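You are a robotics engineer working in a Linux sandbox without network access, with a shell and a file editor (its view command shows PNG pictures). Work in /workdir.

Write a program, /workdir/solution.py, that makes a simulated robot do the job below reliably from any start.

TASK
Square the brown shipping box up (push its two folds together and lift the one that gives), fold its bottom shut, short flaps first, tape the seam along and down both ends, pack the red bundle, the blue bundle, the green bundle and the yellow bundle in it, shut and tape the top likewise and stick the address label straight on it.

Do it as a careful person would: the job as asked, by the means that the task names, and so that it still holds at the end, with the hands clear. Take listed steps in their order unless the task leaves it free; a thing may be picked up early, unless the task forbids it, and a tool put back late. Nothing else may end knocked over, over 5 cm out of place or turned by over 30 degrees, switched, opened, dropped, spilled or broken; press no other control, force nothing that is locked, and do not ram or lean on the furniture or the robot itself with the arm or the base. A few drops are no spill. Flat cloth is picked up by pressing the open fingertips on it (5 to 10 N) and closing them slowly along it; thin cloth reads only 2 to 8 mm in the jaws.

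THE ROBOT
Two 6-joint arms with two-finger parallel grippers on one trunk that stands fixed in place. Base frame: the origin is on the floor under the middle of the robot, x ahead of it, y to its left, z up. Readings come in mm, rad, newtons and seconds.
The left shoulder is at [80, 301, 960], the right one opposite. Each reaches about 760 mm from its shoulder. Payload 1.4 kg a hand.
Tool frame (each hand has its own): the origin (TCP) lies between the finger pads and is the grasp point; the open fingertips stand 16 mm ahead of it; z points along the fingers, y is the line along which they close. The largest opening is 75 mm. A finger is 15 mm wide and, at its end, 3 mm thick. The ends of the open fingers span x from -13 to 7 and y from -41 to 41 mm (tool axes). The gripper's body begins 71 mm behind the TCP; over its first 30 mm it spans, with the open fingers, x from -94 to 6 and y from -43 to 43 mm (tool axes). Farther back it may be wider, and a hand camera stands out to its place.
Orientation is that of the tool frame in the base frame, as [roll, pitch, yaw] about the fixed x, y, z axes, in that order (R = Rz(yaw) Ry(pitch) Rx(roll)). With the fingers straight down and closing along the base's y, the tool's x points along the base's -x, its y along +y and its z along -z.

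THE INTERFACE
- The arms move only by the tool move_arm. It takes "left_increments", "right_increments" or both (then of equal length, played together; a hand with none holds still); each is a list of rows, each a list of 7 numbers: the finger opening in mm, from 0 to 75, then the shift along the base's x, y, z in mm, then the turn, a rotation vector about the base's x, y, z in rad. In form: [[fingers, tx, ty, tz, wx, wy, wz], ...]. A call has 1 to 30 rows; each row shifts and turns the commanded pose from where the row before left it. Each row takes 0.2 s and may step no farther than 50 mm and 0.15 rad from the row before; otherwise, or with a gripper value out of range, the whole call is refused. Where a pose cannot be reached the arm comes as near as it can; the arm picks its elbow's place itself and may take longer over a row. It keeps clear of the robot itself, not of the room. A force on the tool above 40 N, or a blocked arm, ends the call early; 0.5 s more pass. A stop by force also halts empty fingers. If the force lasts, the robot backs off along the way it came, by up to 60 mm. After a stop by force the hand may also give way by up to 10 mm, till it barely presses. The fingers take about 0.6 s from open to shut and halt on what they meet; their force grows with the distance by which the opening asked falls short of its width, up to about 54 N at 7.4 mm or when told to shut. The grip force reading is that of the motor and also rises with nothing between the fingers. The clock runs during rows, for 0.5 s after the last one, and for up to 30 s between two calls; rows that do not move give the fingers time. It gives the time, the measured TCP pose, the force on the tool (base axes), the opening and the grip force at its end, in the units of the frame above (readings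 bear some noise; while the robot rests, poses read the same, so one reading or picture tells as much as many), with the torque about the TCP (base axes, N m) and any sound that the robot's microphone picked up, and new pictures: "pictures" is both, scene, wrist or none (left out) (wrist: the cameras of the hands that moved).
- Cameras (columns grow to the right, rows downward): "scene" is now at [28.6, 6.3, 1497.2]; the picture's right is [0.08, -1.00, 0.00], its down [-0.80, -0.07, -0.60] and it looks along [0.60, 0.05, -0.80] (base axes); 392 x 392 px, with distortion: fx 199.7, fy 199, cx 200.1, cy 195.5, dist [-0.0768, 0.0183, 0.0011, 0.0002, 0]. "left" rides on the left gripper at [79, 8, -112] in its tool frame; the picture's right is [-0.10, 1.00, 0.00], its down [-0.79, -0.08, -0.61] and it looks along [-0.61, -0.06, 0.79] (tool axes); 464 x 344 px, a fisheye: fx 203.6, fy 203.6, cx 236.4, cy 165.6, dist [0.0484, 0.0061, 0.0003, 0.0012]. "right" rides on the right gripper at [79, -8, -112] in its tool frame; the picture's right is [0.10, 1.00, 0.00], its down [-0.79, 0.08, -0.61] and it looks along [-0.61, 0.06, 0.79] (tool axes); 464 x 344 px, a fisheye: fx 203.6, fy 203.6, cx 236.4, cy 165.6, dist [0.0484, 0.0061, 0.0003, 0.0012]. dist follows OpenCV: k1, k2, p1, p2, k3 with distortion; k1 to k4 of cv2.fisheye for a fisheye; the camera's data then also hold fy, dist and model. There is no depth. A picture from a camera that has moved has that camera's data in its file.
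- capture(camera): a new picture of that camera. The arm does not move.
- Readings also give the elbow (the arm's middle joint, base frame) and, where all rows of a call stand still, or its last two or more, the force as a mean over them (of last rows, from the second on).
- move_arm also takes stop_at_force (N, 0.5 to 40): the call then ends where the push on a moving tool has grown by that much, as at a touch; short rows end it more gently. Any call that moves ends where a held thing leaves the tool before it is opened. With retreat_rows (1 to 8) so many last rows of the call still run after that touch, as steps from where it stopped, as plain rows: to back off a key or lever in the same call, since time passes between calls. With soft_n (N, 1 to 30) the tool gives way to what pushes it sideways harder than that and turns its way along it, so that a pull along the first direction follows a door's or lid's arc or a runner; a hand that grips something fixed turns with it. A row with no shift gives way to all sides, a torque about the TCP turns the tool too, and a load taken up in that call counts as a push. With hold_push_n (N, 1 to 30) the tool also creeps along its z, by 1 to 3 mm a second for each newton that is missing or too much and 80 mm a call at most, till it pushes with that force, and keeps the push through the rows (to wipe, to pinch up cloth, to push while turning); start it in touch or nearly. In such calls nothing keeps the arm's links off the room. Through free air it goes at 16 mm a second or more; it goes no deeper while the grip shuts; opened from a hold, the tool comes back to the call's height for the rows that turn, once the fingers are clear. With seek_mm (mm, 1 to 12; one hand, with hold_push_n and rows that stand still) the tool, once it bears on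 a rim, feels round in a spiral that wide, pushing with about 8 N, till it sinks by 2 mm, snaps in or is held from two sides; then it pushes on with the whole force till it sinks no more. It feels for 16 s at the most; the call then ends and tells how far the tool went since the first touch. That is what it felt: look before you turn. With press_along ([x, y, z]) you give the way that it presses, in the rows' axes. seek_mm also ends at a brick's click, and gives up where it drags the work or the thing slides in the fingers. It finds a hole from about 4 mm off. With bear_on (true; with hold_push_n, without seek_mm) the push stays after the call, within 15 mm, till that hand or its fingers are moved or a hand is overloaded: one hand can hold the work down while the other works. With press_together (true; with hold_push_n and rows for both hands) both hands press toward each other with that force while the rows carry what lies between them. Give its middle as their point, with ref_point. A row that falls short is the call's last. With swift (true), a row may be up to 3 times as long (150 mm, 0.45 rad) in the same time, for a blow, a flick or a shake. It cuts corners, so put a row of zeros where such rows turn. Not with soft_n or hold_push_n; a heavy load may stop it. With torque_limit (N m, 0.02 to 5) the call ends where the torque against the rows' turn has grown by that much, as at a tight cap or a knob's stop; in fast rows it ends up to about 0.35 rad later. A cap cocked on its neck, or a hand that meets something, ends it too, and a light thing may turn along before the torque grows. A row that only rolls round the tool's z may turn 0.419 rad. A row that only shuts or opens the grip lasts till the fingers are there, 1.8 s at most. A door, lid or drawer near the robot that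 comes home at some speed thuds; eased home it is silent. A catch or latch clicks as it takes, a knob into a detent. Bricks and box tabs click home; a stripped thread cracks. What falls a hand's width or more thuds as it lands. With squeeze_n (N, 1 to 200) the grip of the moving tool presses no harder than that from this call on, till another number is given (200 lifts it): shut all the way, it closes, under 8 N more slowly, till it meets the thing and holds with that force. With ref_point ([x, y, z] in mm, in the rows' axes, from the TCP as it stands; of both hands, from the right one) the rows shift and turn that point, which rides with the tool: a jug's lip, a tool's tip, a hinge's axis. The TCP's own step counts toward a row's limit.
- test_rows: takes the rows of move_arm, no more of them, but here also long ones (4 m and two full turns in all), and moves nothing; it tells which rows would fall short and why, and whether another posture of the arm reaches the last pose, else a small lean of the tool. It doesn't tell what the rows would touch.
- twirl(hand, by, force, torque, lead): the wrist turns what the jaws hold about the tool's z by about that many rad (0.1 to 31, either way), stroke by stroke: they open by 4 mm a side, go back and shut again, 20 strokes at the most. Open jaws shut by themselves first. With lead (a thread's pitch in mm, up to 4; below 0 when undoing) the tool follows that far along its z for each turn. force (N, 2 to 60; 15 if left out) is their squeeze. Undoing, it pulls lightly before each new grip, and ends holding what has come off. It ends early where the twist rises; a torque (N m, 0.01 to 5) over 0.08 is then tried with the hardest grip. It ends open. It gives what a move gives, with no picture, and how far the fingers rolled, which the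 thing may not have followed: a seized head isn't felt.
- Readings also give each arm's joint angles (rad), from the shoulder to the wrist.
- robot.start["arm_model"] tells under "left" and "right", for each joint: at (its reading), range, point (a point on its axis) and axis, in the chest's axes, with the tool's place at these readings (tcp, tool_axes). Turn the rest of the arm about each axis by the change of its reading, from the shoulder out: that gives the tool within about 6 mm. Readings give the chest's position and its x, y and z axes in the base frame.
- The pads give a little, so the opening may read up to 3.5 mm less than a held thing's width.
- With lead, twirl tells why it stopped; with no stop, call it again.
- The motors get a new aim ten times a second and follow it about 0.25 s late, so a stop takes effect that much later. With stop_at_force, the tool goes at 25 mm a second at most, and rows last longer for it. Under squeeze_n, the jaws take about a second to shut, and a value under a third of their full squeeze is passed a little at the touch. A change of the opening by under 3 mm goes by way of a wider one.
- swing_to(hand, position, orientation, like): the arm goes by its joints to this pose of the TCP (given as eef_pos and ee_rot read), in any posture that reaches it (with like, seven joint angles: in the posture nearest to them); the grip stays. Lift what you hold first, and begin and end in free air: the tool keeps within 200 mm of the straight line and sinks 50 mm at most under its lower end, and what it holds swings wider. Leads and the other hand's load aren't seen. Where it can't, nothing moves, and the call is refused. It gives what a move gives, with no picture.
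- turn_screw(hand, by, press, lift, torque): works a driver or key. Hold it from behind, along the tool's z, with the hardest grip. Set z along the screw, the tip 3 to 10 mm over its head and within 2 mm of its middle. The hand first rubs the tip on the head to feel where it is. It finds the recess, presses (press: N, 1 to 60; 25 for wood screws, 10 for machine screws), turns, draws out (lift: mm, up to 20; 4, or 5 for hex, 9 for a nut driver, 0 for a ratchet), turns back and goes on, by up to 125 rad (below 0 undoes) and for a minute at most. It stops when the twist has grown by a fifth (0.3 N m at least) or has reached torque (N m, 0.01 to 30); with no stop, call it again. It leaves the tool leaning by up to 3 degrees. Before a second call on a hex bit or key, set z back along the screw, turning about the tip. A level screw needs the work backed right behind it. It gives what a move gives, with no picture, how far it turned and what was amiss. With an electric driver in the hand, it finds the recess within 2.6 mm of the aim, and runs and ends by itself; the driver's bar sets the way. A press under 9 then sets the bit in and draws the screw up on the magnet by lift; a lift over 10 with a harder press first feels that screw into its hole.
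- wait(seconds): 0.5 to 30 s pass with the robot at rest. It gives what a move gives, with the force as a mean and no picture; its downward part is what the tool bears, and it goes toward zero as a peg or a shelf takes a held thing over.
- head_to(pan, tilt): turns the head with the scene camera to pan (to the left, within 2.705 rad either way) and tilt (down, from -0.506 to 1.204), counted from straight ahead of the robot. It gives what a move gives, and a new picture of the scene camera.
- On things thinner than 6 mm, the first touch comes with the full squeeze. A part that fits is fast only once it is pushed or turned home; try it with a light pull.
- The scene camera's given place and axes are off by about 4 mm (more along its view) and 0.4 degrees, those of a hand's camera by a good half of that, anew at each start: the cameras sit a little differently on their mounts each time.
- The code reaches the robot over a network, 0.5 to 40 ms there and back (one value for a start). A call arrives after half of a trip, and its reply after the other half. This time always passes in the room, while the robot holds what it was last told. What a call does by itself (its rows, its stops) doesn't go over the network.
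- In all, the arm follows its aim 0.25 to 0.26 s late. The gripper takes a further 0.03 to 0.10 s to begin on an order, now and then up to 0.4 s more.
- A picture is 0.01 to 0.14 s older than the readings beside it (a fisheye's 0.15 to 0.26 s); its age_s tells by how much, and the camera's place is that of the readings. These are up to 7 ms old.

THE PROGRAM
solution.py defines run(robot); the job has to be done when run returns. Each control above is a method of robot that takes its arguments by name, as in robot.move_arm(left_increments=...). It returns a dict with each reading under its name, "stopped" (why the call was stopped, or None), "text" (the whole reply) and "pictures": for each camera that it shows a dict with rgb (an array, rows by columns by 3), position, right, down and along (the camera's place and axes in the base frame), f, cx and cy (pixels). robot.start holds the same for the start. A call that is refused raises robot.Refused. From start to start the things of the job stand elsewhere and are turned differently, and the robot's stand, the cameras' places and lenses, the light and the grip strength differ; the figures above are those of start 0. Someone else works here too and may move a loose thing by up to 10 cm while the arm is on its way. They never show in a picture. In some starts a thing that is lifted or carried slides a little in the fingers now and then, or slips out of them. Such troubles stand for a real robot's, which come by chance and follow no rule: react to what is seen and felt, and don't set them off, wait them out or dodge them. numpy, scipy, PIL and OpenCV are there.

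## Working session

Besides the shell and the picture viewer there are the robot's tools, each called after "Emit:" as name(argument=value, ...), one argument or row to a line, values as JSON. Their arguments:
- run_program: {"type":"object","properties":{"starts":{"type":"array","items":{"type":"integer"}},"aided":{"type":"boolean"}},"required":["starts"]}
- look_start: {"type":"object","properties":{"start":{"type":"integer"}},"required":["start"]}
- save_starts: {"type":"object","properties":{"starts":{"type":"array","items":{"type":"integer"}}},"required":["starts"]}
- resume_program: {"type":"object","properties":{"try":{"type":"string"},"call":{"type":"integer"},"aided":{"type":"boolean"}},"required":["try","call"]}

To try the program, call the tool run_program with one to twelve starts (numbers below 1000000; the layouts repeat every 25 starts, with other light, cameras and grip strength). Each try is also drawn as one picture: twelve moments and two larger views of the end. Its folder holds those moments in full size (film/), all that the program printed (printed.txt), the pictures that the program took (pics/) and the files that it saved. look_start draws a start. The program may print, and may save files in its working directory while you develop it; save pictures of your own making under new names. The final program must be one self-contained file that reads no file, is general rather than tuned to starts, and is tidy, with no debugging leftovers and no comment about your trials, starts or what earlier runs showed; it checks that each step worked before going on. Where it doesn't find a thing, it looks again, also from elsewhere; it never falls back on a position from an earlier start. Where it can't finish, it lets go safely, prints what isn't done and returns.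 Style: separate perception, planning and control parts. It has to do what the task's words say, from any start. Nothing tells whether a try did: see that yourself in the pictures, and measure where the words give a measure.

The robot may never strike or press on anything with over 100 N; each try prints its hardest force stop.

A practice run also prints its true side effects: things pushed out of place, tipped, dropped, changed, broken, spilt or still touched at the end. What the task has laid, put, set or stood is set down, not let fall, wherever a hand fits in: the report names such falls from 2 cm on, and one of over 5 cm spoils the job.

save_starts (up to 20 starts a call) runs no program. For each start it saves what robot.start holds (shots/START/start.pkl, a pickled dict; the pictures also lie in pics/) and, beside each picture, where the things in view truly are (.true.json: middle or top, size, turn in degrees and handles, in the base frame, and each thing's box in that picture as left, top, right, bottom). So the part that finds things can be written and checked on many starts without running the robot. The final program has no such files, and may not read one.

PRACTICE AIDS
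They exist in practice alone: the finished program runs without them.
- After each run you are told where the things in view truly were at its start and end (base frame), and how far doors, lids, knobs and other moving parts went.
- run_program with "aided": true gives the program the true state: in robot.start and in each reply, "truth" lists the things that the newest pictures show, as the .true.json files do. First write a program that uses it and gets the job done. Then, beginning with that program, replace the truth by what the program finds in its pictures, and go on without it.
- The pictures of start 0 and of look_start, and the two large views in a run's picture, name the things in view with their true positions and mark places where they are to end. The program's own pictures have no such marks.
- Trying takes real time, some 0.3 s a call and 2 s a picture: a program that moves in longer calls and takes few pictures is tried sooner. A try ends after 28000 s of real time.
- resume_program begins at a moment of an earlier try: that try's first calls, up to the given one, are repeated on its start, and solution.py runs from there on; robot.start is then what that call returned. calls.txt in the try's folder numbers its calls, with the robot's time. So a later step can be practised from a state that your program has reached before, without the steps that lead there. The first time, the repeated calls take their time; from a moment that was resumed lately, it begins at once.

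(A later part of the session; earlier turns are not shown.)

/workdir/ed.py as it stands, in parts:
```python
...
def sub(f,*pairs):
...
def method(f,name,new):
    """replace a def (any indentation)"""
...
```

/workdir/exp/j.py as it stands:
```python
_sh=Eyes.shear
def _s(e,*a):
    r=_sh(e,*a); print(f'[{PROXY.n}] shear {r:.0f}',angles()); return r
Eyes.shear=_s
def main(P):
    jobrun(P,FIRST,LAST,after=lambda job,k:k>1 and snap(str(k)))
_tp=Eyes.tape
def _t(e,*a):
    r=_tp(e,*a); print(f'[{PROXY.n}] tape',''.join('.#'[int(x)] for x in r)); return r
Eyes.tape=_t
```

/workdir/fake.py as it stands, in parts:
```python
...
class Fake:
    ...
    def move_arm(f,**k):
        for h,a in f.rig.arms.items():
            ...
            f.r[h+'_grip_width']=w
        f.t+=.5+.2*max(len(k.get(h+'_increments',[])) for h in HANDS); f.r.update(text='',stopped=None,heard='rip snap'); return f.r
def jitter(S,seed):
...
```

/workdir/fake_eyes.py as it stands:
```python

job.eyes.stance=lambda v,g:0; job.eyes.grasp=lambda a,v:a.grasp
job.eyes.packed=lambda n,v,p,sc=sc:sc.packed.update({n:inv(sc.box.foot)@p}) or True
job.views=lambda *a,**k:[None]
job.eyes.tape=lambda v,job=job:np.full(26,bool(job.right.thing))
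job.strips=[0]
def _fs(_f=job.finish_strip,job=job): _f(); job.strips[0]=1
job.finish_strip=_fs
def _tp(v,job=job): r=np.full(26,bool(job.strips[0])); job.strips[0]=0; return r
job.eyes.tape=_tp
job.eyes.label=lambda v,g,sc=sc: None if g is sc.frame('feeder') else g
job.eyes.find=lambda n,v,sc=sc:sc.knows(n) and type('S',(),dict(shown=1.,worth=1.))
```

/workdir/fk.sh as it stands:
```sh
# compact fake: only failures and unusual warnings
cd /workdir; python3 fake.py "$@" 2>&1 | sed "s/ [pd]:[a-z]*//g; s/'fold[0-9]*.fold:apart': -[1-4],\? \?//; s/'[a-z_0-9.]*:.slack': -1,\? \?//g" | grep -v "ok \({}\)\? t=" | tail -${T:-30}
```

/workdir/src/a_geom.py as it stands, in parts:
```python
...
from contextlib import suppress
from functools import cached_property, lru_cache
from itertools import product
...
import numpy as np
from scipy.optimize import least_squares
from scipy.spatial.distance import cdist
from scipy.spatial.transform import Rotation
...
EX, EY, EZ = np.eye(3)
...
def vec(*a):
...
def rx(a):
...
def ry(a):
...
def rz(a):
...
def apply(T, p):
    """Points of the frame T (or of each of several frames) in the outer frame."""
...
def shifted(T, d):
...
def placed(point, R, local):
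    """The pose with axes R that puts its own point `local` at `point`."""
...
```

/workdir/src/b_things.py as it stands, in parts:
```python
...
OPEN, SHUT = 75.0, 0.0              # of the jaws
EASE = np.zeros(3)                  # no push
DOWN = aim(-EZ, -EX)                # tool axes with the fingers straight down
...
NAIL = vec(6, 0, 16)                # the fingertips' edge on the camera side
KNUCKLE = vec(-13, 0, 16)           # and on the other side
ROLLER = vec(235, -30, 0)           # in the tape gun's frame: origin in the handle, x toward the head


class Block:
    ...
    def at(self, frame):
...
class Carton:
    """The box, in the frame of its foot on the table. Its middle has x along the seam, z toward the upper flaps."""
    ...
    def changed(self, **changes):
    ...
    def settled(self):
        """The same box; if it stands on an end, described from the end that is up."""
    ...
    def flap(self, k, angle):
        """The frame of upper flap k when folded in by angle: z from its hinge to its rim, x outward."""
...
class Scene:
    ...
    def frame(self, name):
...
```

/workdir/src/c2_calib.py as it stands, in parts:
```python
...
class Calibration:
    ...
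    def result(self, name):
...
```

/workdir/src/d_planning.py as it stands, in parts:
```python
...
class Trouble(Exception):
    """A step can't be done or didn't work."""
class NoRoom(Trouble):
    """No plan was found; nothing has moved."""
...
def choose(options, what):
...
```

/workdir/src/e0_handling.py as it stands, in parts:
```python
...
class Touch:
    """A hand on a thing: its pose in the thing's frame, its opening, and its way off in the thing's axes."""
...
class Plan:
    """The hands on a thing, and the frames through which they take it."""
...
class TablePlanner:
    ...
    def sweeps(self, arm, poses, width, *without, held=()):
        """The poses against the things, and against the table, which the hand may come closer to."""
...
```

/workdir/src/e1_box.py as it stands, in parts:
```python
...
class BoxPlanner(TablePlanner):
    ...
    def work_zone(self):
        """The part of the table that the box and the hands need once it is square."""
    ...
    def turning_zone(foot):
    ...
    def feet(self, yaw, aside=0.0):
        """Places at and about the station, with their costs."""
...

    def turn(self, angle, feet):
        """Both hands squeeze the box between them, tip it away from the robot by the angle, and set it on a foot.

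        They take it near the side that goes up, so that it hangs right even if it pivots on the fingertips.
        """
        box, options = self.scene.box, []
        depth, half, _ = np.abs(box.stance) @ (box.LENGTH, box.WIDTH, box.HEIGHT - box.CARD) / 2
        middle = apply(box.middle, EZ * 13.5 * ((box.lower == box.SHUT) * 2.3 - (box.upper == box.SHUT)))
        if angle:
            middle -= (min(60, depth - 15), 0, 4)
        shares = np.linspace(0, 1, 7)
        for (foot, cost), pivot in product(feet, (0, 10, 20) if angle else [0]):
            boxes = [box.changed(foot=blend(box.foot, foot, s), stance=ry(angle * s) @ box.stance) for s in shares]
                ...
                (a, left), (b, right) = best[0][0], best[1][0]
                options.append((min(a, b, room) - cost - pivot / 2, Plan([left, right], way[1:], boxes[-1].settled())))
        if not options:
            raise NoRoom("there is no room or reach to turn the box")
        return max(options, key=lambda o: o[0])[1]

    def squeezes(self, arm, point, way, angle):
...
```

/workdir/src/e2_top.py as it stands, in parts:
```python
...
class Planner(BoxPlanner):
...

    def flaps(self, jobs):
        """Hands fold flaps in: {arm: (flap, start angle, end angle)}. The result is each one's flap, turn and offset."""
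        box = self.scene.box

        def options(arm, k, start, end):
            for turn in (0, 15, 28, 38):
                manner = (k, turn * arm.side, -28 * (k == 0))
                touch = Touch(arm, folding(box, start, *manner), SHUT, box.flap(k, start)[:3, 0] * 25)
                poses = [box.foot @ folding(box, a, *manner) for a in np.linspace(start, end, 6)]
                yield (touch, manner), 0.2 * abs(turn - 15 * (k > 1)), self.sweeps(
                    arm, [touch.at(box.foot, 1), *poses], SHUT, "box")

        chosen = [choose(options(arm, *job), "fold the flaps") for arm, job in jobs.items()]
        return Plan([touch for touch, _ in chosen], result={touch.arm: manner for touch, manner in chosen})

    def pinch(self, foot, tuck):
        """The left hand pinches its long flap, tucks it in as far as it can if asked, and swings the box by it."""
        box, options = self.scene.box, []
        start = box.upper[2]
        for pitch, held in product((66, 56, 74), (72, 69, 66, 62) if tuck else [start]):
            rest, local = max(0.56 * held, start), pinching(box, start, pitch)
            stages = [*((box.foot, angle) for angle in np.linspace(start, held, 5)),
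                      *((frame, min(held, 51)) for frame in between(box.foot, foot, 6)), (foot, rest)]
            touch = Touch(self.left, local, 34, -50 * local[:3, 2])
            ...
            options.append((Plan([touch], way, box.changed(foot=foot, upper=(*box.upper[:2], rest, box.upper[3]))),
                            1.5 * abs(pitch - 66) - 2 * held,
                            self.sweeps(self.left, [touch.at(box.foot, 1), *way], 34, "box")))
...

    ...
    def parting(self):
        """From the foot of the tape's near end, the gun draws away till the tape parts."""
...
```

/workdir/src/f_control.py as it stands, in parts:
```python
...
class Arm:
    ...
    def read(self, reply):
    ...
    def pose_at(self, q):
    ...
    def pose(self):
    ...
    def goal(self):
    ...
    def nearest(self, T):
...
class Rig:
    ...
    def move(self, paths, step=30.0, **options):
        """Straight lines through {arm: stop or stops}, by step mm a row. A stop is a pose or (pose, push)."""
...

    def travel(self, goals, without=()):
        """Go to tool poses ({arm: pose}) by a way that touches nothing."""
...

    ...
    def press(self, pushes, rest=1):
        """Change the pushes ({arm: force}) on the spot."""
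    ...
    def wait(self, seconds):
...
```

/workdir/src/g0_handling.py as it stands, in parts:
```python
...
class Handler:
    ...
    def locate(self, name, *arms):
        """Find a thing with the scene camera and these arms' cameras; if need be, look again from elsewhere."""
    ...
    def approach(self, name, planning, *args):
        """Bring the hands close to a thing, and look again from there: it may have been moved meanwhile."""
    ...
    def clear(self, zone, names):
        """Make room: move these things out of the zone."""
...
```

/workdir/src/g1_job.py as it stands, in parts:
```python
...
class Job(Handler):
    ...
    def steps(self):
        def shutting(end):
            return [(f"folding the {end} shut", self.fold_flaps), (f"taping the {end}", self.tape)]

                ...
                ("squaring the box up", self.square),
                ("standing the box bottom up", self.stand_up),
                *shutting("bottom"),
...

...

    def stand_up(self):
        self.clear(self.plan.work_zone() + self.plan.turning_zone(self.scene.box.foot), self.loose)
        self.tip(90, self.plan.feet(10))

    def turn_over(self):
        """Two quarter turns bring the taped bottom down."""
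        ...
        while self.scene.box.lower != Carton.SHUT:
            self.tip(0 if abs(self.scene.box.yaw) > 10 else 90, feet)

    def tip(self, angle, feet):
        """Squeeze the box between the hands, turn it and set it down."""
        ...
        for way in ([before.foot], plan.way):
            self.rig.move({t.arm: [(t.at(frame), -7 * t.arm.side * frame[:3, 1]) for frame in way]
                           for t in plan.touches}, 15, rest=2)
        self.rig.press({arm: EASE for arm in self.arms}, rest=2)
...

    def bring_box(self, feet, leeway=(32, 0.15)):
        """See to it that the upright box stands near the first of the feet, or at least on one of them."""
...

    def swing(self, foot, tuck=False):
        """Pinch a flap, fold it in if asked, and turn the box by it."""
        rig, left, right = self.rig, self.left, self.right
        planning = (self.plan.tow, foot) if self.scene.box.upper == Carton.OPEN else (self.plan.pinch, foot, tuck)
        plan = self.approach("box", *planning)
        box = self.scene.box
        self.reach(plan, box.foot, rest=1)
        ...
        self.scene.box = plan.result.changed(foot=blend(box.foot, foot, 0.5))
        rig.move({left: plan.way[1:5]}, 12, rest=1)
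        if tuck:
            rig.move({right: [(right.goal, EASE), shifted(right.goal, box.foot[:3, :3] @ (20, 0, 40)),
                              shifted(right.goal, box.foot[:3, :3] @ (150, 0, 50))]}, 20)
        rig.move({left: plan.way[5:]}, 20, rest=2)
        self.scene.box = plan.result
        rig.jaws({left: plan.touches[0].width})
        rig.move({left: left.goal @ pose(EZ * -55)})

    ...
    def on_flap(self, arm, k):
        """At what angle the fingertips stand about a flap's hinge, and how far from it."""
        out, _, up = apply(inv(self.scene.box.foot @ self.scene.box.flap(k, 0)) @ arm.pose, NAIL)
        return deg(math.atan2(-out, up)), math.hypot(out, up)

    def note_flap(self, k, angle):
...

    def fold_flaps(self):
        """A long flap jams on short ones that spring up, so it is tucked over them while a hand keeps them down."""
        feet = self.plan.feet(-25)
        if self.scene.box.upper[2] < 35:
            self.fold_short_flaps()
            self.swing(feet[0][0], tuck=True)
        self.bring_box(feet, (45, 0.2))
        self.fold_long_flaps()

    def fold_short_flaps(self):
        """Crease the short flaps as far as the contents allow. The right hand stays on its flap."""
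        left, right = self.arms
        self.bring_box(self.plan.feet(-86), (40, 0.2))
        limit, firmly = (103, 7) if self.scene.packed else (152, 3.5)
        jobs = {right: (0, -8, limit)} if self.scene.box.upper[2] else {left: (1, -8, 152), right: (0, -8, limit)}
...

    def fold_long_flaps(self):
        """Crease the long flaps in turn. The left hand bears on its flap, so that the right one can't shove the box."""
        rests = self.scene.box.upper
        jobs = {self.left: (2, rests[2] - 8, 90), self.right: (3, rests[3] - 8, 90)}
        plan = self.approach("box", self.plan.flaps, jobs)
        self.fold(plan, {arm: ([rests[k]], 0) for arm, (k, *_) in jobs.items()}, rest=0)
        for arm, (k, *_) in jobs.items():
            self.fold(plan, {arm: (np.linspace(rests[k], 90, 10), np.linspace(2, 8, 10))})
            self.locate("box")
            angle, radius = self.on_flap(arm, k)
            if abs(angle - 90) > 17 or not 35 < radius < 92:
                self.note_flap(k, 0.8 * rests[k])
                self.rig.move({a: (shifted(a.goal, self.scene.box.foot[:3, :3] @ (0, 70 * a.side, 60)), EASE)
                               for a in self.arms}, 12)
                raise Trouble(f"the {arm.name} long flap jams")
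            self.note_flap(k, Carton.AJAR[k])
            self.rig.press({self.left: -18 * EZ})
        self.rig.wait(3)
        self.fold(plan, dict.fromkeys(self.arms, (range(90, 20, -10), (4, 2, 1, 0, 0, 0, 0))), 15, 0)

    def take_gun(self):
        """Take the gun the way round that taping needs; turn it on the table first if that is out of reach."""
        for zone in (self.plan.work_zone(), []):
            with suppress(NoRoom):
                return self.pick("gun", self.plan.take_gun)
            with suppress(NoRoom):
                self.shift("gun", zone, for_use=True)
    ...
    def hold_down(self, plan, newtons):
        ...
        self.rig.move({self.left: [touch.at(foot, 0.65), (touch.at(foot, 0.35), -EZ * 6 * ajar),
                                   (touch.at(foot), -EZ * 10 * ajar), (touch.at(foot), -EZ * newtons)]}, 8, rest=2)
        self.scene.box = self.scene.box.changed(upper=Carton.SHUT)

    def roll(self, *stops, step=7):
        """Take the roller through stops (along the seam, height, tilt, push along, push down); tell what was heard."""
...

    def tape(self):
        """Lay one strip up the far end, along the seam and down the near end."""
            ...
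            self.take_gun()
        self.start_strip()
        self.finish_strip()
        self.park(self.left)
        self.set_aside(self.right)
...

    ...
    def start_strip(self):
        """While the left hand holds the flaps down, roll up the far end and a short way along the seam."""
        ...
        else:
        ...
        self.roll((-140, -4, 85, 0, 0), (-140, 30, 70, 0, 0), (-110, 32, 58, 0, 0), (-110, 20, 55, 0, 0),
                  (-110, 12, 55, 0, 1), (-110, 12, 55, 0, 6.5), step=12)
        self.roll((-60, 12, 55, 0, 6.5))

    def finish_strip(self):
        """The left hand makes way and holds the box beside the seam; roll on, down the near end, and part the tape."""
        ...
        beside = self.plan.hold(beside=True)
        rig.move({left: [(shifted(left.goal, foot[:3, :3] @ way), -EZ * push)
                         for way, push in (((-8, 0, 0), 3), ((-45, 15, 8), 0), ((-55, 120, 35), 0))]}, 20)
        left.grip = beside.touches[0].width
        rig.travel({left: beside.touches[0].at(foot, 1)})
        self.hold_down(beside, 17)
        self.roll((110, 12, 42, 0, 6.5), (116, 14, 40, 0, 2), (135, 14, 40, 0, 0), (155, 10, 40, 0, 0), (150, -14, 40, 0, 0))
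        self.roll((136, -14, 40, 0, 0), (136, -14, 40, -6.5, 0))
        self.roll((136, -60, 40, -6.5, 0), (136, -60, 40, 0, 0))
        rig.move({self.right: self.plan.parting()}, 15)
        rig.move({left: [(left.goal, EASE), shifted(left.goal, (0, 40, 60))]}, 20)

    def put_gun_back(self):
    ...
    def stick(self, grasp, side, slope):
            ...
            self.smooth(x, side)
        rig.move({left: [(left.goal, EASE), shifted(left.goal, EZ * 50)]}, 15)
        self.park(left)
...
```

```bash
cd /workdir; cat > tmp/e.py <<'E'
exec(open('/workdir/ed.py').read())
sub('a_','from functools import cached_property, lru_cache','from functools import cached_property, lru_cache, partial','from scipy.optimize import least_squares\n','')
method('e2','folding','''
def folding(box, k, turn, angle):
    """Shut fingers on the outside of flap k, in the frame of the box's foot."""
    pitch = np.interp(angle, (0, 90, 135, 150), (60, 42, 25, 19)) if k < 2 else np.interp(angle, (0, 90), (60, 50))
    axes = box.HINGES[k][:3, :3] @ rz(180 + turn) @ ry(-pitch) @ DOWN
    point = apply(box.flap(k, angle), (2, -28 * (k == 0), 66))
    return placed(point, axes, (np.interp(angle, (30, 50), (-13, 6)), 0, 16))


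def straddling(box, pitch, angle):
    """The open left hand: its right fingertip is on the left long flap, the other comes down beside the wall."""
    return placed(apply(box.flap(2, angle), (2, 0, 61)), rx(-25) @ ry(-pitch) @ DOWN, RIGHT_NAIL)
''')
sub('b_','KNUCKLE = vec(-13, 0, 16)           # and on the other side\n','KNUCKLE = vec(-13, 0, 16)           # and on the other side\nRIGHT_NAIL = NAIL - EY * OPEN / 2\n')
method('e2','flaps','''
    def flaps(self, jobs):
        """Hands fold flaps in: {arm: (flap, start angle, end angle)}. The result is each one's pose for an angle."""
        box = self.scene.box

        def options(arm, k, start, end):
            if k == 2:
                width, manners = OPEN, [(partial(straddling, box, pitch), pitch - 30) for pitch in (12, 20, 30, 40)]
            else:
                width, manners = SHUT, [(partial(folding, box, k, turn * arm.side), turn - 15 * (k > 1))
                                        for turn in (0, 15, 28, 38)]
            for posing, odd in manners:
                touch = Touch(arm, posing(start), width, box.flap(k, start)[:3, 0] * 25)
                poses = [box.foot @ posing(angle) for angle in np.linspace(start, end, 6)]
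                yield (touch, k, posing), 0.2 * abs(odd), self.sweeps(arm, [touch.at(box.foot, 1), *poses], width, "box")

        chosen = [choose(options(arm, *job), "fold the flaps") for arm, job in jobs.items()]
        return Plan([touch for touch, *_ in chosen], result={touch.arm: manner for touch, *manner in chosen})
''')
sub('e2','''    def pinch(self, foot, tuck):
        """The left hand pinches its long flap, tucks it in as far as it can if asked, and swings the box by it."""''',
'''    def pinch(self, foot, bends):
        """The left hand pinches its long flap, bends it to one of these angles, if any, and swings the box by it."""''',
'(72, 69, 66, 62) if tuck else [start]','bends or [start]','1.5 * abs(pitch - 66) - 2 * held,','1.5 * abs(pitch - 66) - 2 * abs(held),')
sub('f_','''    def travel(self''','''    def withdraw(self, arm, *shifts):
        """Stop pushing, and go through places shifted from here, or as near to them as the joints allow."""
        way = [arm.pose_at(arm.nearest(shifted(arm.goal, shift))) for shift in shifts]
        self.move({arm: [(arm.goal, EASE), *way]}, 20)

    def travel(self''')
sub('g1','''    def swing(self, foot, tuck=False):
        """Pinch a flap, fold it in if asked, and turn the box by it."""''','''    def swing(self, foot, *bends):
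        """Pinch a flap, bend it to one of these angles, if any, and turn the box by it."""''',
'''        planning = (self.plan.tow, foot) if self.scene.box.upper == Carton.OPEN else (self.plan.pinch, foot, tuck)
        plan = self.approach("box", *planning)
''','''        if self.scene.box.upper == Carton.OPEN and not bends:
            plan = self.approach("box", self.plan.tow, foot)
        else:
            plan = self.approach("box", self.plan.pinch, foot, bends)
''',
'''        rig.move({left: plan.way[1:5]}, 12, rest=1)
        if tuck:
            rig.move({right: [(right.goal, EASE), shifted(right.goal, box.foot[:3, :3] @ (20, 0, 40)),
                              shifted(right.goal, box.foot[:3, :3] @ (150, 0, 50))]}, 20)
''','''        if bends:
            rig.move({left: plan.way[1:5]}, 12, rest=4)
        if right.push.any():
            rig.withdraw(right, *np.array([(20, 0, 40), (150, 0, 50)]) @ box.foot[:3, :3].T)
''','rig.move({left: left.goal @ pose(EZ * -55)})','rig.withdraw(left, -55 * left.goal[:3, 2])')
method('g1','fold','''
    def stroke(self, plan, arm, angles, newtons):
        """The stops that take a hand with its flap through angles, pushing so hard at each."""
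        box, (k, posing) = self.scene.box, plan.result[arm]
        arm.push_point = RIGHT_NAIL if arm.grip else NAIL
        return [(box.foot @ posing(a), -n * (box.foot @ box.flap(k, a))[:3, 0]) for a, n in np.broadcast(angles, newtons)]

    def fold(self, plan, strokes, step=12, rest=2):
        self.rig.move({arm: self.stroke(plan, arm, *strokes[arm]) for arm in plan.arms if arm in strokes}, step, rest=rest)
''')
sub('g1','@ arm.pose, NAIL)\n        return deg','@ arm.pose, arm.push_point)\n        return deg')
method('g1','fold_flaps','''
    def fold_flaps(self):
        """A long flap jams on short ones that spring up, so it is tucked over them while a hand keeps them down."""
        across, along = self.plan.feet(-86), self.plan.feet(-25)
        if self.scene.box.upper[2] < 35:
            if self.scene.packed and not self.scene.box.upper[2]:
                self.bring_box(self.plan.feet(-65), (40, 0.45))
                self.swing(across[0][0], -14)       # the box has stood on this flap; leaning in, it would block the others
            self.bring_box(across, (40, 0.2))
            self.fold_short_flaps()
            self.swing(along[0][0], 72, 69, 66, 62)
        self.bring_box(along, (45, 0.2))
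        self.fold_long_flaps()
''')
sub('e2','*((frame, min(held, 51)) for frame','*((frame, np.clip(held, 0, 51)) for frame')
method('g1','fold_long_flaps','''
    def fold_long_flaps(self):
        """Crease the long flaps in turn. The left hand stays astride its edge, so that the right can't shove the box."""
        rig, left, right, rests = self.rig, self.left, self.right, self.scene.box.upper
        plan = self.approach("box", self.plan.flaps, {left: (2, rests[2] - 8, 90), right: (3, rests[3] - 8, 90)})
        self.fold(plan, {left: ([rests[2]], 0), right: ([rests[3]], 0)}, rest=0)
        self.fold(plan, {left: (np.linspace(rests[2], 90, 8), np.linspace(1, 8, 8))})
        self.check_long_flap(left, 2)
        stops = self.stroke(plan, right, np.linspace(rests[3], 90, 12), [3, *np.linspace(5, 8, 11)])
        astride = self.stroke(plan, left, [90], 0)[0][0]
        rig.move({left: (astride, -11 * EZ)})
        rig.move({right: stops, left: [(astride, push * (-0.8, -0.8, 0) - 11 * EZ) for _, push in stops]}, 12, rest=2)
        self.check_long_flap(right, 3)
        rig.wait(3)
        self.fold(plan, dict.fromkeys(self.arms, (range(90, 20, -10), (4, 2, 1, 0, 0, 0, 0))), 15, 0)

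    def check_long_flap(self, arm, k):
        self.locate("box")
        angle, radius = self.on_flap(arm, k)
        if abs(angle - 90) > 19 or not 35 < radius < 92:
            self.note_flap(k, 0.8 * self.scene.box.upper[k])
            for arm in self.arms:
                self.rig.withdraw(arm, self.scene.box.foot[:3, :3] @ (0, 70 * arm.side, 60))
            raise Trouble("a long flap jams")
        self.note_flap(k, Carton.AJAR[k])
''')
# turning
method('g1','stand_up','''
    def stand_up(self):
        self.clear(self.plan.work_zone() + self.plan.turning_zone(self.scene.box.foot), self.loose)
        self.quarter_turn(self.plan.feet(10))
''')
sub('g1','''            self.tip(0 if abs(self.scene.box.yaw) > 10 else 90, feet)
''','''            if abs(self.scene.box.yaw) > 10:
                self.tip(0, feet)
            self.quarter_turn(feet)

    def quarter_turn(self, feet):
        with suppress(NoRoom):
            return self.tip(90, feet)
        self.tip(0, self.plan.turning_feet(feet))
        self.tip(90, feet)
''','-7 * t.arm.side * frame[:3, 1]','-12 * t.arm.side * frame[:3, 1]','for t in plan.touches}, 15, rest=2)','for t in plan.touches}, 13, rest=2)')
sub('e1','''    def turn(self, angle, feet):
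''','''    def turn(self, angle, feet):
        for _, plan in sorted(self.turns(self.scene.box, angle, feet), key=lambda o: -o[0]):
            return plan
        raise NoRoom("there is no room or reach to turn the box")

    def turning_feet(self, ends):
        """Where the box could stand for a quarter turn."""
        return [(foot, cost) for foot, cost in self.feet(0) + self.feet(0, aside=70)
                if any(self.turns(self.scene.box.changed(foot=foot), 90, ends))]

    def turns(self, box, angle, feet):
''','''        box, options = self.scene.box, []
        depth,''','''        depth,''','min(60, depth - 15)','min(60, depth - 22)',
'''                options.append((min(a, b, room) - cost - pivot / 2, Plan([left, right], way[1:], boxes[-1].settled())))
        if not options:
            raise NoRoom("there is no room or reach to turn the box")
        return max(options, key=lambda o: o[0])[1]
''','''                yield min(a, b, room) - cost - pivot / 2, Plan([left, right], way[1:], boxes[-1].settled())
''','"""Both hands squeeze the box between them, tip it away from the robot by the angle, and set it on a foot.\n\n        They take it','"""Ways (merit, plan) to squeeze the box, tip it away from the robot by the angle, and set it on a foot.\n\n        The hands take it')
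# tape
sub('g1','''    def tape(self):''','''    def lay(self, along_seam, height, tilt, ahead=0.0, down=0.0):
        """Roll on to a place, and press harder there if the tape isn't heard coming off the roll."""
        for harder in (1, 1.2, 1.4):
            heard = self.roll((along_seam, height, tilt, ahead * harder, down * harder))
            if "snap" in heard:
                raise Trouble("the tape parted too early")
            if "rip" in heard:
                break
        return (ahead + down) * harder

    def tape(self):''',
'''(-110, 12, 55, 0, 1), (-110, 12, 55, 0, 6.5), step=12)
        self.roll((-60, 12, 55, 0, 6.5))
''','''(-110, 12, 55, 0, 1), (-110, 12, 55, 0, 9), step=12)
        return self.lay(-60, 12, 55, down=9)
''','''        self.start_strip()
        self.finish_strip()
''','''        self.finish_strip(self.start_strip())
''','def finish_strip(self):','def finish_strip(self, push):',
'''-EZ * push)
                         for way, push in''','''-EZ * newtons)
                         for way, newtons in''',
'''        self.hold_down(beside, 17)
        self.roll((110, 12, 42, 0, 6.5), (116, 14, 40, 0, 2), (135, 14, 40, 0, 0), (155, 10, 40, 0, 0), (150, -14, 40, 0, 0))
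        self.roll((136, -14, 40, 0, 0), (136, -14, 40, -6.5, 0))
        self.roll((136, -60, 40, -6.5, 0), (136, -60, 40, 0, 0))
        rig.move({self.right: self.plan.parting()}, 15)
        rig.move({left: [(left.goal, EASE), shifted(left.goal, (0, 40, 60))]}, 20)
''','''        self.hold_down(beside, 10)
        for along_seam, tilt in ((0, 50), (55, 46), (110, 42)):
            push = self.lay(along_seam, 12, tilt, down=push)
        self.roll((116, 14, 40, 0, 2), (135, 14, 40, 0, 0), (155, 10, 40, 0, 0), (150, -14, 40, 0, 0))
        rig.press({left: -17 * EZ})
        self.roll((136, -14, 40, 0, 0))
        self.lay(136, -60, 40, ahead=self.lay(136, -14, 40, ahead=-7))
        self.roll((136, -60, 40, 0, 0))
        rig.move({self.right: self.plan.parting()}, 15)
        rig.withdraw(left, (0, 40, 60))
''','rig.move({left: [(left.goal, EASE), shifted(left.goal, EZ * 50)]}, 15)','rig.withdraw(left, EZ * 50)')
E
python3 tmp/e.py; (sh fk.sh 0 2 3 4 5 6 7 > tmp/fk1.txt & sh fk.sh 1 8 9 10 11 12 13 14 > tmp/fk2.txt; wait); cat tmp/fk1.txt tmp/fk2.txt
```

```text
0/0 FAIL 5 taping the bottom: the tape parted too early @lay269<start_strip315<tape280 box[445.  25.] -25  t=219 cpu=13
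2/0 FAIL 5 taping the bottom: the tape parted too early @lay269<start_strip315<tape280 box[435.  25.] -25 {} t=240 cpu=13
3/0 FAIL 5 taping the bottom: the tape parted too early @lay269<start_strip315<tape280 box[448.  25.] -25 {} t=208 cpu=8
4/0 FAIL 5 taping the bottom: the tape parted too early @lay269<start_strip315<tape280 box[435.  25.] -25  t=220 cpu=14
5/0 FAIL 5 taping the bottom: the tape parted too early @lay269<start_strip315<tape280 box[435.  25.] -25  t=237 cpu=13
6/0 FAIL 5 taping the bottom: the tape parted too early @lay269<start_strip315<tape280 box[435.  25.] -25  t=261 cpu=17
7/0 FAIL 5 taping the bottom: the tape parted too early @lay269<start_strip315<tape280 box[435.  25.] -25  t=219 cpu=12
1/0 FAIL 5 taping the bottom: there is no room or reach to take the tape gun @approach72<pick98<take_gun245<tape279 box[485.  25.] -25 {} t=180 cpu=12
8/0 FAIL 5 taping the bottom: the tape parted too early @lay269<start_strip315<tape280 box[435.  25.] -25  t=237 cpu=14
9/0 FAIL 5 taping the bottom: the tape parted too early @lay269<start_strip315<tape280 box[448.  25.] -25  t=224 cpu=11
10/0 FAIL 5 taping the bottom: the tape parted too early @lay269<start_strip315<tape280 box[435.  25.] -25  t=222 cpu=13
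11/0 FAIL 5 taping the bottom: the tape parted too early @lay269<start_strip315<tape280 box[435.  25.] -25  t=261 cpu=17
12/0 FAIL 5 taping the bottom: the tape parted too early @lay269<start_strip315<tape280 box[435.  25.] -25  t=256 cpu=17
14/0 FAIL 5 taping the bottom: the tape parted too early @lay269<start_strip315<tape280 box[435.  25.] -25 {} t=206 cpu=8
13/0 FAIL 5 taping the bottom: the tape parted too early @lay269<start_strip315<tape280 box[435.  25.] -25 {} t=221 cpu=11
```

```bash
cd /workdir; sed -i "s/heard='rip snap'/heard='rip'/" fake.py; cat > tmp/e.py <<'E'
exec(open('/workdir/ed.py').read())
sub('g1','''                break
        return (ahead + down) * harder
''','''                break
''','        return self.lay(-60, 12, 55, down=9)','        self.lay(-60, 12, 55, down=9)','''        self.finish_strip(self.start_strip())
''','''        self.start_strip()
        self.finish_strip()
''','def finish_strip(self, push):','def finish_strip(self):','push = self.lay(along_seam, 12, tilt, down=push)','self.lay(along_seam, 12, tilt, down=9)',
'''        self.lay(136, -60, 40, ahead=self.lay(136, -14, 40, ahead=-7))
''','''        for height in (-14, -60):
            self.lay(136, height, 40, ahead=-7)
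''','(1, 1.2, 1.4)','(1, 1.17, 1.35)')
E
python3 tmp/e.py; (FROM=5 sh fk.sh 0 2 3 4 5 6 7 > tmp/fk1.txt & FROM=5 sh fk.sh 8 9 10 11 12 13 14 > tmp/fk2.txt; wait); cat tmp/fk1.txt tmp/fk2.txt
```

```text
(no output)
```

```bash
cd /workdir; python3 mk.py exp/j.py
```

```text
(no output)
```

Emit:
run_program(
  starts=[0,2,3,4,6,8],
  aided=true,
)

```text
start 0: the program ran to its end; ended at 406 s after 261 calls; force stops 0; side effects: none; picture: runs/055_start0/film.png
truly, at the start (base frame, mm): red bundle middle [516.0, 282.0, 757.0], turned -23.0 degrees; brown shipping box inside top [465.0, 60.0, 828.0], turned -90.0 degrees; blue bundle middle [388.0, 471.0, 757.0], turned 88.0 degrees; green bundle middle [700.0, 239.0, 757.0], turned 84.0 degrees; yellow bundle middle [550.0, 419.0, 757.0], turned -30.0 degrees; address label middle [569.0, -488.0, 815.0], turned -80.0 degrees; brown shipping box back bottom flap middle [416.0, -110.0, 752.0], turned to 0.0 degrees (shut 90.0, open 0.0); brown shipping box front bottom flap middle [416.0, 60.0, 742.0], turned to 0.0 degrees (shut 90.0, open 0.0); brown shipping box left bottom flap middle [420.0, 95.0, 749.0], turned to 0.0 degrees (shut 90.0, open 0.0); brown shipping box back wall middle [510.0, -110.0, 752.0], turned to 178.0 degrees (shut 90.0, open 0.0); brown shipping box left wall middle [510.0, 95.0, 749.0], turned to 2.0 degrees (shut 90.0, open 0.0); brown shipping box left top flap middle [600.0, 95.0, 749.0], turned to 0.0 degrees (shut 90.0, open 0.0); brown shipping box back top flap middle [604.0, -110.0, 752.0], turned to 0.0 degrees (shut 90.0, open 0.0); blue tape gun middle [536.0, -290.0, 769.0], turned -5.0 degrees
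truly, at the end (base frame, mm): brown shipping box middle [391.0, -53.0, 876.0], turned -26.0 degrees; red bundle middle [518.0, 530.0, 757.0], turned -5.0 degrees; brown shipping box inside top [429.0, 24.0, 921.0], turned -26.0 degrees; blue bundle middle [388.0, 471.0, 757.0], turned 88.0 degrees; green bundle middle [700.0, 239.0, 757.0], turned 84.0 degrees; yellow bundle middle [550.0, 419.0, 757.0], turned -30.0 degrees; address label middle [569.0, -488.0, 815.0], turned -80.0 degrees; blue tape gun middle [452.0, -471.0, 767.0], turned -132.0 degrees
truly, parts that move: brown shipping box back bottom flap turns from 90 (shut) to 0 (open) degrees: 0 at the start, -1.5 to 90.3 on the way, 90.3 at the end; brown shipping box front bottom flap turns from 90 (shut) to 0 (open) degrees: 0 at the start, -1.5 to 90.3 on the way, 90.3 at the end; brown shipping box left bottom flap turns from 90 (shut) to 0 (open) degrees: 0 at the start, 0 to 157.7 on the way, 93.1 at the end; brown shipping box back wall turns from 90 (shut) to 0 (open) degrees: 178 at the start, 45 to 178 on the way, 92.3 at the end; brown shipping box left wall turns from 90 (shut) to 0 (open) degrees: 2 at the start, 2 to 135 on the way, 87.7 at the end; brown shipping box left top flap turns from 90 (shut) to 0 (open) degrees: 0 at the start, 0 to 0.6 on the way, 0.6 at the end; brown shipping box back top flap turns from 90 (shut) to 0 (open) degrees: 0 at the start, 0 to 1.9 on the way, 0.4 at the end; brown shipping box front top flap turns from 90 (shut) to 0 (open) degrees: 0 at the start, -0.3 to 2.4 on the way, 1.4 at the end

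start 2: the program ran to its end; ended at 276 s after 188 calls; force stops 0; side effects: none; picture: runs/055_start2/film.png
truly, at the start (base frame, mm): red bundle middle [523.0, 386.0, 757.0], turned -17.0 degrees; brown shipping box inside top [391.0, 93.0, 828.0], turned -97.0 degrees; blue bundle middle [322.0, 364.0, 757.0], turned 124.0 degrees; green bundle middle [534.0, 267.0, 757.0], turned 179.0 degrees; yellow bundle middle [424.0, 489.0, 757.0], turned 170.0 degrees; address label middle [500.0, -427.0, 815.0], turned -103.0 degrees; blue tape gun middle [436.0, -279.0, 769.0], turned -1.0 degrees; label feeder middle [525.0, -433.0, 777.0], turned -103.0 degrees; brown shipping box right bottom flap middle [322.0, -106.0, 745.0], turned to -0.0 degrees (shut 90.0, open 0.0); brown shipping box right wall middle [411.0, -116.0, 745.0], turned to 2.0 degrees (shut 90.0, open 0.0); brown shipping box back bottom flap middle [322.0, -70.0, 752.0], turned to 0.0 degrees (shut 90.0, open 0.0); brown shipping box back wall middle [416.0, -81.0, 752.0], turned to 178.0 degrees (shut 90.0, open 0.0); brown shipping box back top flap middle [509.0, -92.0, 752.0], turned to 0.0 degrees (shut 90.0, open 0.0)
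truly, at the end (base frame, mm): brown shipping box middle [392.0, 13.0, 876.0], turned -68.0 degrees; red bundle middle [569.0, 304.0, 757.0], turned 1.0 degrees; brown shipping box inside top [472.0, 45.0, 921.0], turned -68.0 degrees; blue bundle middle [476.0, 576.0, 757.0], turned -176.0 degrees; green bundle middle [331.0, 566.0, 757.0], turned -105.0 degrees; yellow bundle middle [424.0, 489.0, 757.0], turned 170.0 degrees; address label middle [500.0, -427.0, 815.0], turned -103.0 degrees; blue tape gun middle [354.0, -463.0, 769.0], turned -89.0 degrees; label feeder middle [525.0, -433.0, 777.0], turned -103.0 degrees
truly, parts that move: brown shipping box right bottom flap turns from 90 (shut) to 0 (open) degrees: -0 at the start, -0 to -0 on the way, -0 at the end; brown shipping box right wall turns from 90 (shut) to 0 (open) degrees: 2 at the start, 2 to 135 on the way, 81.3 at the end; brown shipping box back bottom flap turns from 90 (shut) to 0 (open) degrees: 0 at the start, 0 to 0 on the way, -0 at the end; brown shipping box back wall turns from 90 (shut) to 0 (open) degrees: 178 at the start, 45 to 178 on the way, 98.7 at the end; brown shipping box back top flap turns from 90 (shut) to 0 (open) degrees: 0 at the start, 0 to 0.4 on the way, 0.4 at the end; brown shipping box left bottom flap turns from 90 (shut) to 0 (open) degrees: 0 at the start, 0 to 0 on the way, 0 at the end; brown shipping box front bottom flap turns from 90 (shut) to 0 (open) degrees: 0 at the start, 0 to 0.5 on the way, 0.5 at the end; brown shipping box left wall turns from 90 (shut) to 0 (open) degrees: 2 at the start, 2 to 135 on the way, 81.3 at the end

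start 3: the program ran to its end; ended at 313 s after 180 calls; force stops 0; side effects: ct right bottom is still touched; picture: runs/055_start3/film.png
truly, at the start (base frame, mm): red bundle middle [430.0, 460.0, 757.0], turned -5.0 degrees; brown shipping box inside top [406.0, 252.0, 828.0], turned -81.0 degrees; blue bundle middle [467.0, 596.0, 757.0], turned -151.0 degrees; green bundle middle [678.0, 374.0, 757.0], turned -30.0 degrees; yellow bundle middle [655.0, 596.0, 757.0], turned 137.0 degrees; address label middle [406.0, -342.0, 815.0], turned -115.0 degrees; brown shipping box back bottom flap middle [384.0, 77.0, 752.0], turned to 0.0 degrees (shut 90.0, open 0.0); brown shipping box left bottom flap middle [355.0, 280.0, 749.0], turned to 0.0 degrees (shut 90.0, open 0.0); brown shipping box back wall middle [477.0, 92.0, 752.0], turned to 178.0 degrees (shut 90.0, open 0.0); brown shipping box front bottom flap middle [357.0, 244.0, 742.0], turned to 0.0 degrees (shut 90.0, open 0.0); brown shipping box left wall middle [444.0, 294.0, 749.0], turned to 2.0 degrees (shut 90.0, open 0.0); brown shipping box back top flap middle [569.0, 107.0, 752.0], turned to 0.0 degrees (shut 90.0, open 0.0); blue tape gun middle [524.0, -123.0, 769.0], turned 8.0 degrees; brown shipping box left top flap middle [533.0, 308.0, 749.0], turned to 0.0 degrees (shut 90.0, open 0.0)
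truly, at the end (base frame, mm): brown shipping box middle [354.0, 34.0, 876.0], turned -91.0 degrees; red bundle middle [430.0, 460.0, 757.0], turned -5.0 degrees; brown shipping box inside top [441.0, 33.0, 921.0], turned -91.0 degrees; blue bundle middle [467.0, 596.0, 757.0], turned -151.0 degrees; green bundle middle [678.0, 374.0, 757.0], turned -30.0 degrees; yellow bundle middle [655.0, 596.0, 757.0], turned 137.0 degrees; address label middle [406.0, -342.0, 815.0], turned -115.0 degrees; brown shipping box right bottom flap middle [442.0, -51.0, 910.0], turned to 108.3 degrees (shut 90.0, open 0.0); brown shipping box left bottom flap middle [441.0, 109.0, 920.0], turned to 94.6 degrees (shut 90.0, open 0.0); brown shipping box right wall middle [440.0, -92.0, 876.0], turned to 87.8 degrees (shut 90.0, open 0.0); brown shipping box front bottom flap middle [353.0, 34.0, 970.0], turned to -1.4 degrees (shut 90.0, open 0.0); brown shipping box left wall middle [443.0, 152.0, 876.0], turned to 87.8 degrees (shut 90.0, open 0.0); brown shipping box back bottom flap middle [529.0, 26.0, 970.0], turned to -1.4 degrees (shut 90.0, open 0.0); brown shipping box back wall middle [528.0, 26.0, 876.0], turned to 92.2 degrees (shut 90.0, open 0.0); brown shipping box right top flap middle [440.0, -92.0, 787.0], turned to 0.3 degrees (shut 90.0, open 0.0); brown shipping box front top flap middle [355.0, 34.0, 783.0], turned to 0.3 degrees (shut 90.0, open 0.0)
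truly, parts that move: brown shipping box back bottom flap turns from 90 (shut) to 0 (open) degrees: 0 at the start, -1.5 to 0 on the way, -1.4 at the end; brown shipping box left bottom flap turns from 90 (shut) to 0 (open) degrees: 0 at the start, 0 to 155.2 on the way, 94.6 at the end; brown shipping box back wall turns from 90 (shut) to 0 (open) degrees: 178 at the start, 45 to 178 on the way, 92.2 at the end; brown shipping box front bottom flap turns from 90 (shut) to 0 (open) degrees: 0 at the start, -1.5 to 0.1 on the way, -1.4 at the end; brown shipping box left wall turns from 90 (shut) to 0 (open) degrees: 2 at the start, 2 to 135 on the way, 87.8 at the end; brown shipping box back top flap turns from 90 (shut) to 0 (open) degrees: 0 at the start, -0.2 to 0.6 on the way, 0.6 at the end; brown shipping box left top flap turns from 90 (shut) to 0 (open) degrees: 0 at the start, 0 to 1.7 on the way, 1.2 at the end; brown shipping box front top flap turns from 90 (shut) to 0 (open) degrees: 0 at the start, 0 to 0.6 on the way, 0.3 at the end

start 4: the program ran to its end; ended at 268 s after 174 calls; force stops 0; side effects: none; picture: runs/055_start4/film.png
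truly, at the start (base frame, mm): red bundle middle [454.0, 350.0, 757.0], turned 14.0 degrees; brown shipping box inside top [445.0, 159.0, 828.0], turned -88.0 degrees; blue bundle middle [510.0, 534.0, 757.0], turned 108.0 degrees; green bundle middle [744.0, 361.0, 757.0], turned 179.0 degrees; yellow bundle middle [689.0, 492.0, 757.0], turned -36.0 degrees; address label middle [548.0, -399.0, 815.0], turned -100.0 degrees; brown shipping box back bottom flap middle [403.0, -13.0, 752.0], turned to 0.0 degrees (shut 90.0, open 0.0); brown shipping box front bottom flap middle [396.0, 157.0, 742.0], turned to 0.0 degrees (shut 90.0, open 0.0); brown shipping box left bottom flap middle [398.0, 192.0, 749.0], turned to 0.0 degrees (shut 90.0, open 0.0); brown shipping box back wall middle [496.0, -9.0, 752.0], turned to 178.0 degrees (shut 90.0, open 0.0); brown shipping box left wall middle [488.0, 196.0, 749.0], turned to 2.0 degrees (shut 90.0, open 0.0); brown shipping box back top flap middle [590.0, -6.0, 752.0], turned to 0.0 degrees (shut 90.0, open 0.0); brown shipping box left top flap middle [578.0, 199.0, 749.0], turned to 0.0 degrees (shut 90.0, open 0.0); blue tape gun middle [571.0, -214.0, 769.0], turned -1.0 degrees
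truly, at the end (base frame, mm): brown shipping box middle [320.0, -9.0, 876.0], turned -34.0 degrees; red bundle middle [484.0, 388.0, 757.0], turned 11.0 degrees; brown shipping box inside top [369.0, 62.0, 921.0], turned -34.0 degrees; blue bundle middle [510.0, 534.0, 757.0], turned 108.0 degrees; green bundle middle [744.0, 361.0, 757.0], turned 179.0 degrees; yellow bundle middle [689.0, 492.0, 757.0], turned -36.0 degrees; address label middle [548.0, -399.0, 815.0], turned -100.0 degrees; blue tape gun middle [410.0, -459.0, 769.0], turned 79.0 degrees
truly, parts that move: brown shipping box back bottom flap turns from 90 (shut) to 0 (open) degrees: 0 at the start, 0 to 0 on the way, 0 at the end; brown shipping box front bottom flap turns from 90 (shut) to 0 (open) degrees: 0 at the start, 0 to 1.2 on the way, 1 at the end; brown shipping box left bottom flap turns from 90 (shut) to 0 (open) degrees: 0 at the start, 0 to 1.5 on the way, 1.3 at the end; brown shipping box back wall turns from 90 (shut) to 0 (open) degrees: 178 at the start, 45 to 178 on the way, 107.7 at the end; brown shipping box left wall turns from 90 (shut) to 0 (open) degrees: 2 at the start, 2 to 135 on the way, 72.3 at the end; brown shipping box back top flap turns from 90 (shut) to 0 (open) degrees: 0 at the start, 0 to 0.3 on the way, -0 at the end; brown shipping box left top flap turns from 90 (shut) to 0 (open) degrees: 0 at the start, -0.5 to 1 on the way, -0.5 at the end; brown shipping box front top flap turns from 90 (shut) to 0 (open) degrees: 0 at the start, 0 to 1.3 on the way, 1.2 at the end

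start 6: the program ran to its end; ended at 958 s after 567 calls; force stops 0; side effects: ct right top is still touched; picture: runs/055_start6/film.png
truly, at the start (base frame, mm): red bundle middle [571.0, 227.0, 757.0], turned -179.0 degrees; brown shipping box inside top [415.0, 60.0, 828.0], turned -90.0 degrees; blue bundle middle [379.0, 372.0, 757.0], turned 169.0 degrees; green bundle middle [566.0, 431.0, 757.0], turned 16.0 degrees; yellow bundle middle [589.0, 305.0, 757.0], turned 177.0 degrees; address label middle [435.0, -470.0, 815.0], turned -90.0 degrees; brown shipping box back bottom flap middle [366.0, -110.0, 752.0], turned to 0.0 degrees (shut 90.0, open 0.0); brown shipping box front bottom flap middle [366.0, 60.0, 742.0], turned to 0.0 degrees (shut 90.0, open 0.0); brown shipping box left bottom flap middle [370.0, 95.0, 749.0], turned to 0.0 degrees (shut 90.0, open 0.0); brown shipping box back wall middle [460.0, -110.0, 752.0], turned to 178.0 degrees (shut 90.0, open 0.0); brown shipping box left wall middle [460.0, 95.0, 749.0], turned to 2.0 degrees (shut 90.0, open 0.0); brown shipping box back top flap middle [554.0, -110.0, 752.0], turned to 0.0 degrees (shut 90.0, open 0.0); brown shipping box front top flap middle [554.0, 60.0, 742.0], turned to 0.0 degrees (shut 90.0, open 0.0); brown shipping box left top flap middle [550.0, 95.0, 749.0], turned to 0.0 degrees (shut 90.0, open 0.0); blue tape gun middle [473.0, -326.0, 769.0], turned 2.0 degrees
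truly, at the end (base frame, mm): brown shipping box middle [372.0, -38.0, 792.0], turned 105.0 degrees; red bundle middle [508.0, -37.0, 764.0], turned 108.0 degrees; brown shipping box inside top [456.0, -16.0, 748.0], turned 105.0 degrees; blue bundle middle [437.0, -57.0, 764.0], turned 106.0 degrees; green bundle middle [510.0, -50.0, 798.0], turned -72.0 degrees; yellow bundle middle [444.0, -71.0, 798.0], turned 108.0 degrees; address label middle [435.0, -470.0, 815.0], turned -90.0 degrees; brown shipping box right top flap middle [424.0, 104.0, 882.0], turned to 2.0 degrees (shut 90.0, open 0.0); brown shipping box right wall middle [424.0, 105.0, 792.0], turned to 87.7 degrees (shut 90.0, open 0.0); brown shipping box back top flap middle [538.0, 13.0, 886.0], turned to 0.5 degrees (shut 90.0, open 0.0); brown shipping box back wall middle [538.0, 13.0, 792.0], turned to 92.3 degrees (shut 90.0, open 0.0); brown shipping box right bottom flap middle [436.0, 64.0, 745.0], turned to 89.7 degrees (shut 90.0, open 0.0); brown shipping box front top flap middle [372.0, -38.0, 886.0], turned to 0.3 degrees (shut 90.0, open 0.0); brown shipping box back bottom flap middle [496.0, 2.0, 742.0], turned to 90.0 degrees (shut 90.0, open 0.0); brown shipping box front bottom flap middle [414.0, -27.0, 742.0], turned to 90.0 degrees (shut 90.0, open 0.0); blue tape gun middle [305.0, -601.0, 769.0], turned 6.0 degrees
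truly, parts that move: brown shipping box back bottom flap turns from 90 (shut) to 0 (open) degrees: 0 at the start, -1.4 to 90.3 on the way, 90 at the end; brown shipping box front bottom flap turns from 90 (shut) to 0 (open) degrees: 0 at the start, -1.5 to 90.3 on the way, 90 at the end; brown shipping box left bottom flap turns from 90 (shut) to 0 (open) degrees: 0 at the start, 0 to 155.5 on the way, 89.7 at the end; brown shipping box back wall turns from 90 (shut) to 0 (open) degrees: 178 at the start, 45 to 178 on the way, 92.3 at the end; brown shipping box left wall turns from 90 (shut) to 0 (open) degrees: 2 at the start, 2 to 135 on the way, 87.7 at the end; brown shipping box back top flap turns from 90 (shut) to 0 (open) degrees: 0 at the start, 0 to 2.5 on the way, 0.5 at the end; brown shipping box front top flap turns from 90 (shut) to 0 (open) degrees: 0 at the start, -0.7 to 1.1 on the way, 0.3 at the end; brown shipping box left top flap turns from 90 (shut) to 0 (open) degrees: 0 at the start, -0.8 to 1.6 on the way, -0.8 at the end

start 8: the program ran to its end; ended at 1212 s after 730 calls; force stops 0; side effects: ct back top is still touched; ct gun is still touched; picture: runs/055_start8/film.png
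truly, at the start (base frame, mm): brown shipping box middle [441.0, 46.0, 742.0], turned -63.0 degrees; red bundle middle [370.0, 320.0, 757.0], turned 34.0 degrees; brown shipping box inside top [402.0, 25.0, 828.0], turned -63.0 degrees; blue bundle middle [444.0, 486.0, 757.0], turned -174.0 degrees; green bundle middle [591.0, 252.0, 757.0], turned 143.0 degrees; yellow bundle middle [657.0, 386.0, 757.0], turned 25.0 degrees; address label middle [402.0, -512.0, 815.0], turned -74.0 degrees; label feeder middle [427.0, -505.0, 777.0], turned -74.0 degrees; blue tape gun middle [500.0, -320.0, 769.0], turned 4.0 degrees; brown shipping box left wall middle [425.0, 77.0, 749.0], turned to 2.0 degrees (shut 90.0, open 0.0); brown shipping box left top flap middle [505.0, 118.0, 749.0], turned to 0.0 degrees (shut 90.0, open 0.0); brown shipping box left bottom flap middle [345.0, 36.0, 749.0], turned to 0.0 degrees (shut 90.0, open 0.0); brown shipping box front top flap middle [525.0, 89.0, 742.0], turned to 0.0 degrees (shut 90.0, open 0.0); brown shipping box right bottom flap middle [455.0, -178.0, 745.0], turned to -0.0 degrees (shut 90.0, open 0.0); brown shipping box back bottom flap middle [436.0, -148.0, 752.0], turned to 0.0 degrees (shut 90.0, open 0.0); brown shipping box front bottom flap middle [358.0, 3.0, 742.0], turned to 0.0 degrees (shut 90.0, open 0.0)
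truly, at the end (base frame, mm): brown shipping box middle [394.0, -55.0, 792.0], turned 153.0 degrees; red bundle middle [486.0, 46.0, 764.0], turned -23.0 degrees; brown shipping box inside top [433.0, 22.0, 748.0], turned 153.0 degrees; blue bundle middle [452.0, -15.0, 764.0], turned 156.0 degrees; green bundle middle [495.0, 43.0, 798.0], turned 158.0 degrees; yellow bundle middle [466.0, -22.0, 798.0], turned -26.0 degrees; address label middle [402.0, -512.0, 815.0], turned -74.0 degrees; brown shipping box back top flap middle [447.0, 64.0, 843.0], turned to 90.3 degrees (shut 90.0, open 0.0); brown shipping box back wall middle [466.0, 102.0, 792.0], turned to 92.3 degrees (shut 90.0, open 0.0); blue tape gun middle [240.0, 122.0, 913.0], turned -30.0 degrees; brown shipping box right top flap middle [361.0, 60.0, 839.0], turned to 90.0 degrees (shut 90.0, open 0.0); brown shipping box left top flap middle [500.0, -13.0, 839.0], turned to 90.0 degrees (shut 90.0, open 0.0); brown shipping box front top flap middle [413.0, -17.0, 843.0], turned to 90.2 degrees (shut 90.0, open 0.0); brown shipping box back bottom flap middle [447.0, 64.0, 742.0], turned to 90.0 degrees (shut 90.0, open 0.0); brown shipping box right bottom flap middle [361.0, 60.0, 745.0], turned to 89.7 degrees (shut 90.0, open 0.0); brown shipping box left wall middle [539.0, -31.0, 792.0], turned to 87.7 degrees (shut 90.0, open 0.0)
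truly, parts that move: brown shipping box left wall turns from 90 (shut) to 0 (open) degrees: 2 at the start, 2 to 135 on the way, 87.7 at the end; brown shipping box left top flap turns from 90 (shut) to 0 (open) degrees: 0 at the start, -1.2 to 105.2 on the way, 90 at the end; brown shipping box left bottom flap turns from 90 (shut) to 0 (open) degrees: 0 at the start, 0 to 156.3 on the way, 89.7 at the end; brown shipping box front top flap turns from 90 (shut) to 0 (open) degrees: 0 at the start, -0.5 to 90.3 on the way, 90.2 at the end; brown shipping box right bottom flap turns from 90 (shut) to 0 (open) degrees: -0 at the start, -0 to 150 on the way, 89.7 at the end; brown shipping box back bottom flap turns from 90 (shut) to 0 (open) degrees: 0 at the start, -1.5 to 90.3 on the way, 90 at the end; brown shipping box front bottom flap turns from 90 (shut) to 0 (open) degrees: 0 at the start, -1.5 to 90.3 on the way, 90 at the end; brown shipping box back wall turns from 90 (shut) to 0 (open) degrees: 178 at the start, 45 to 178 on the way, 92.3 at the end
```

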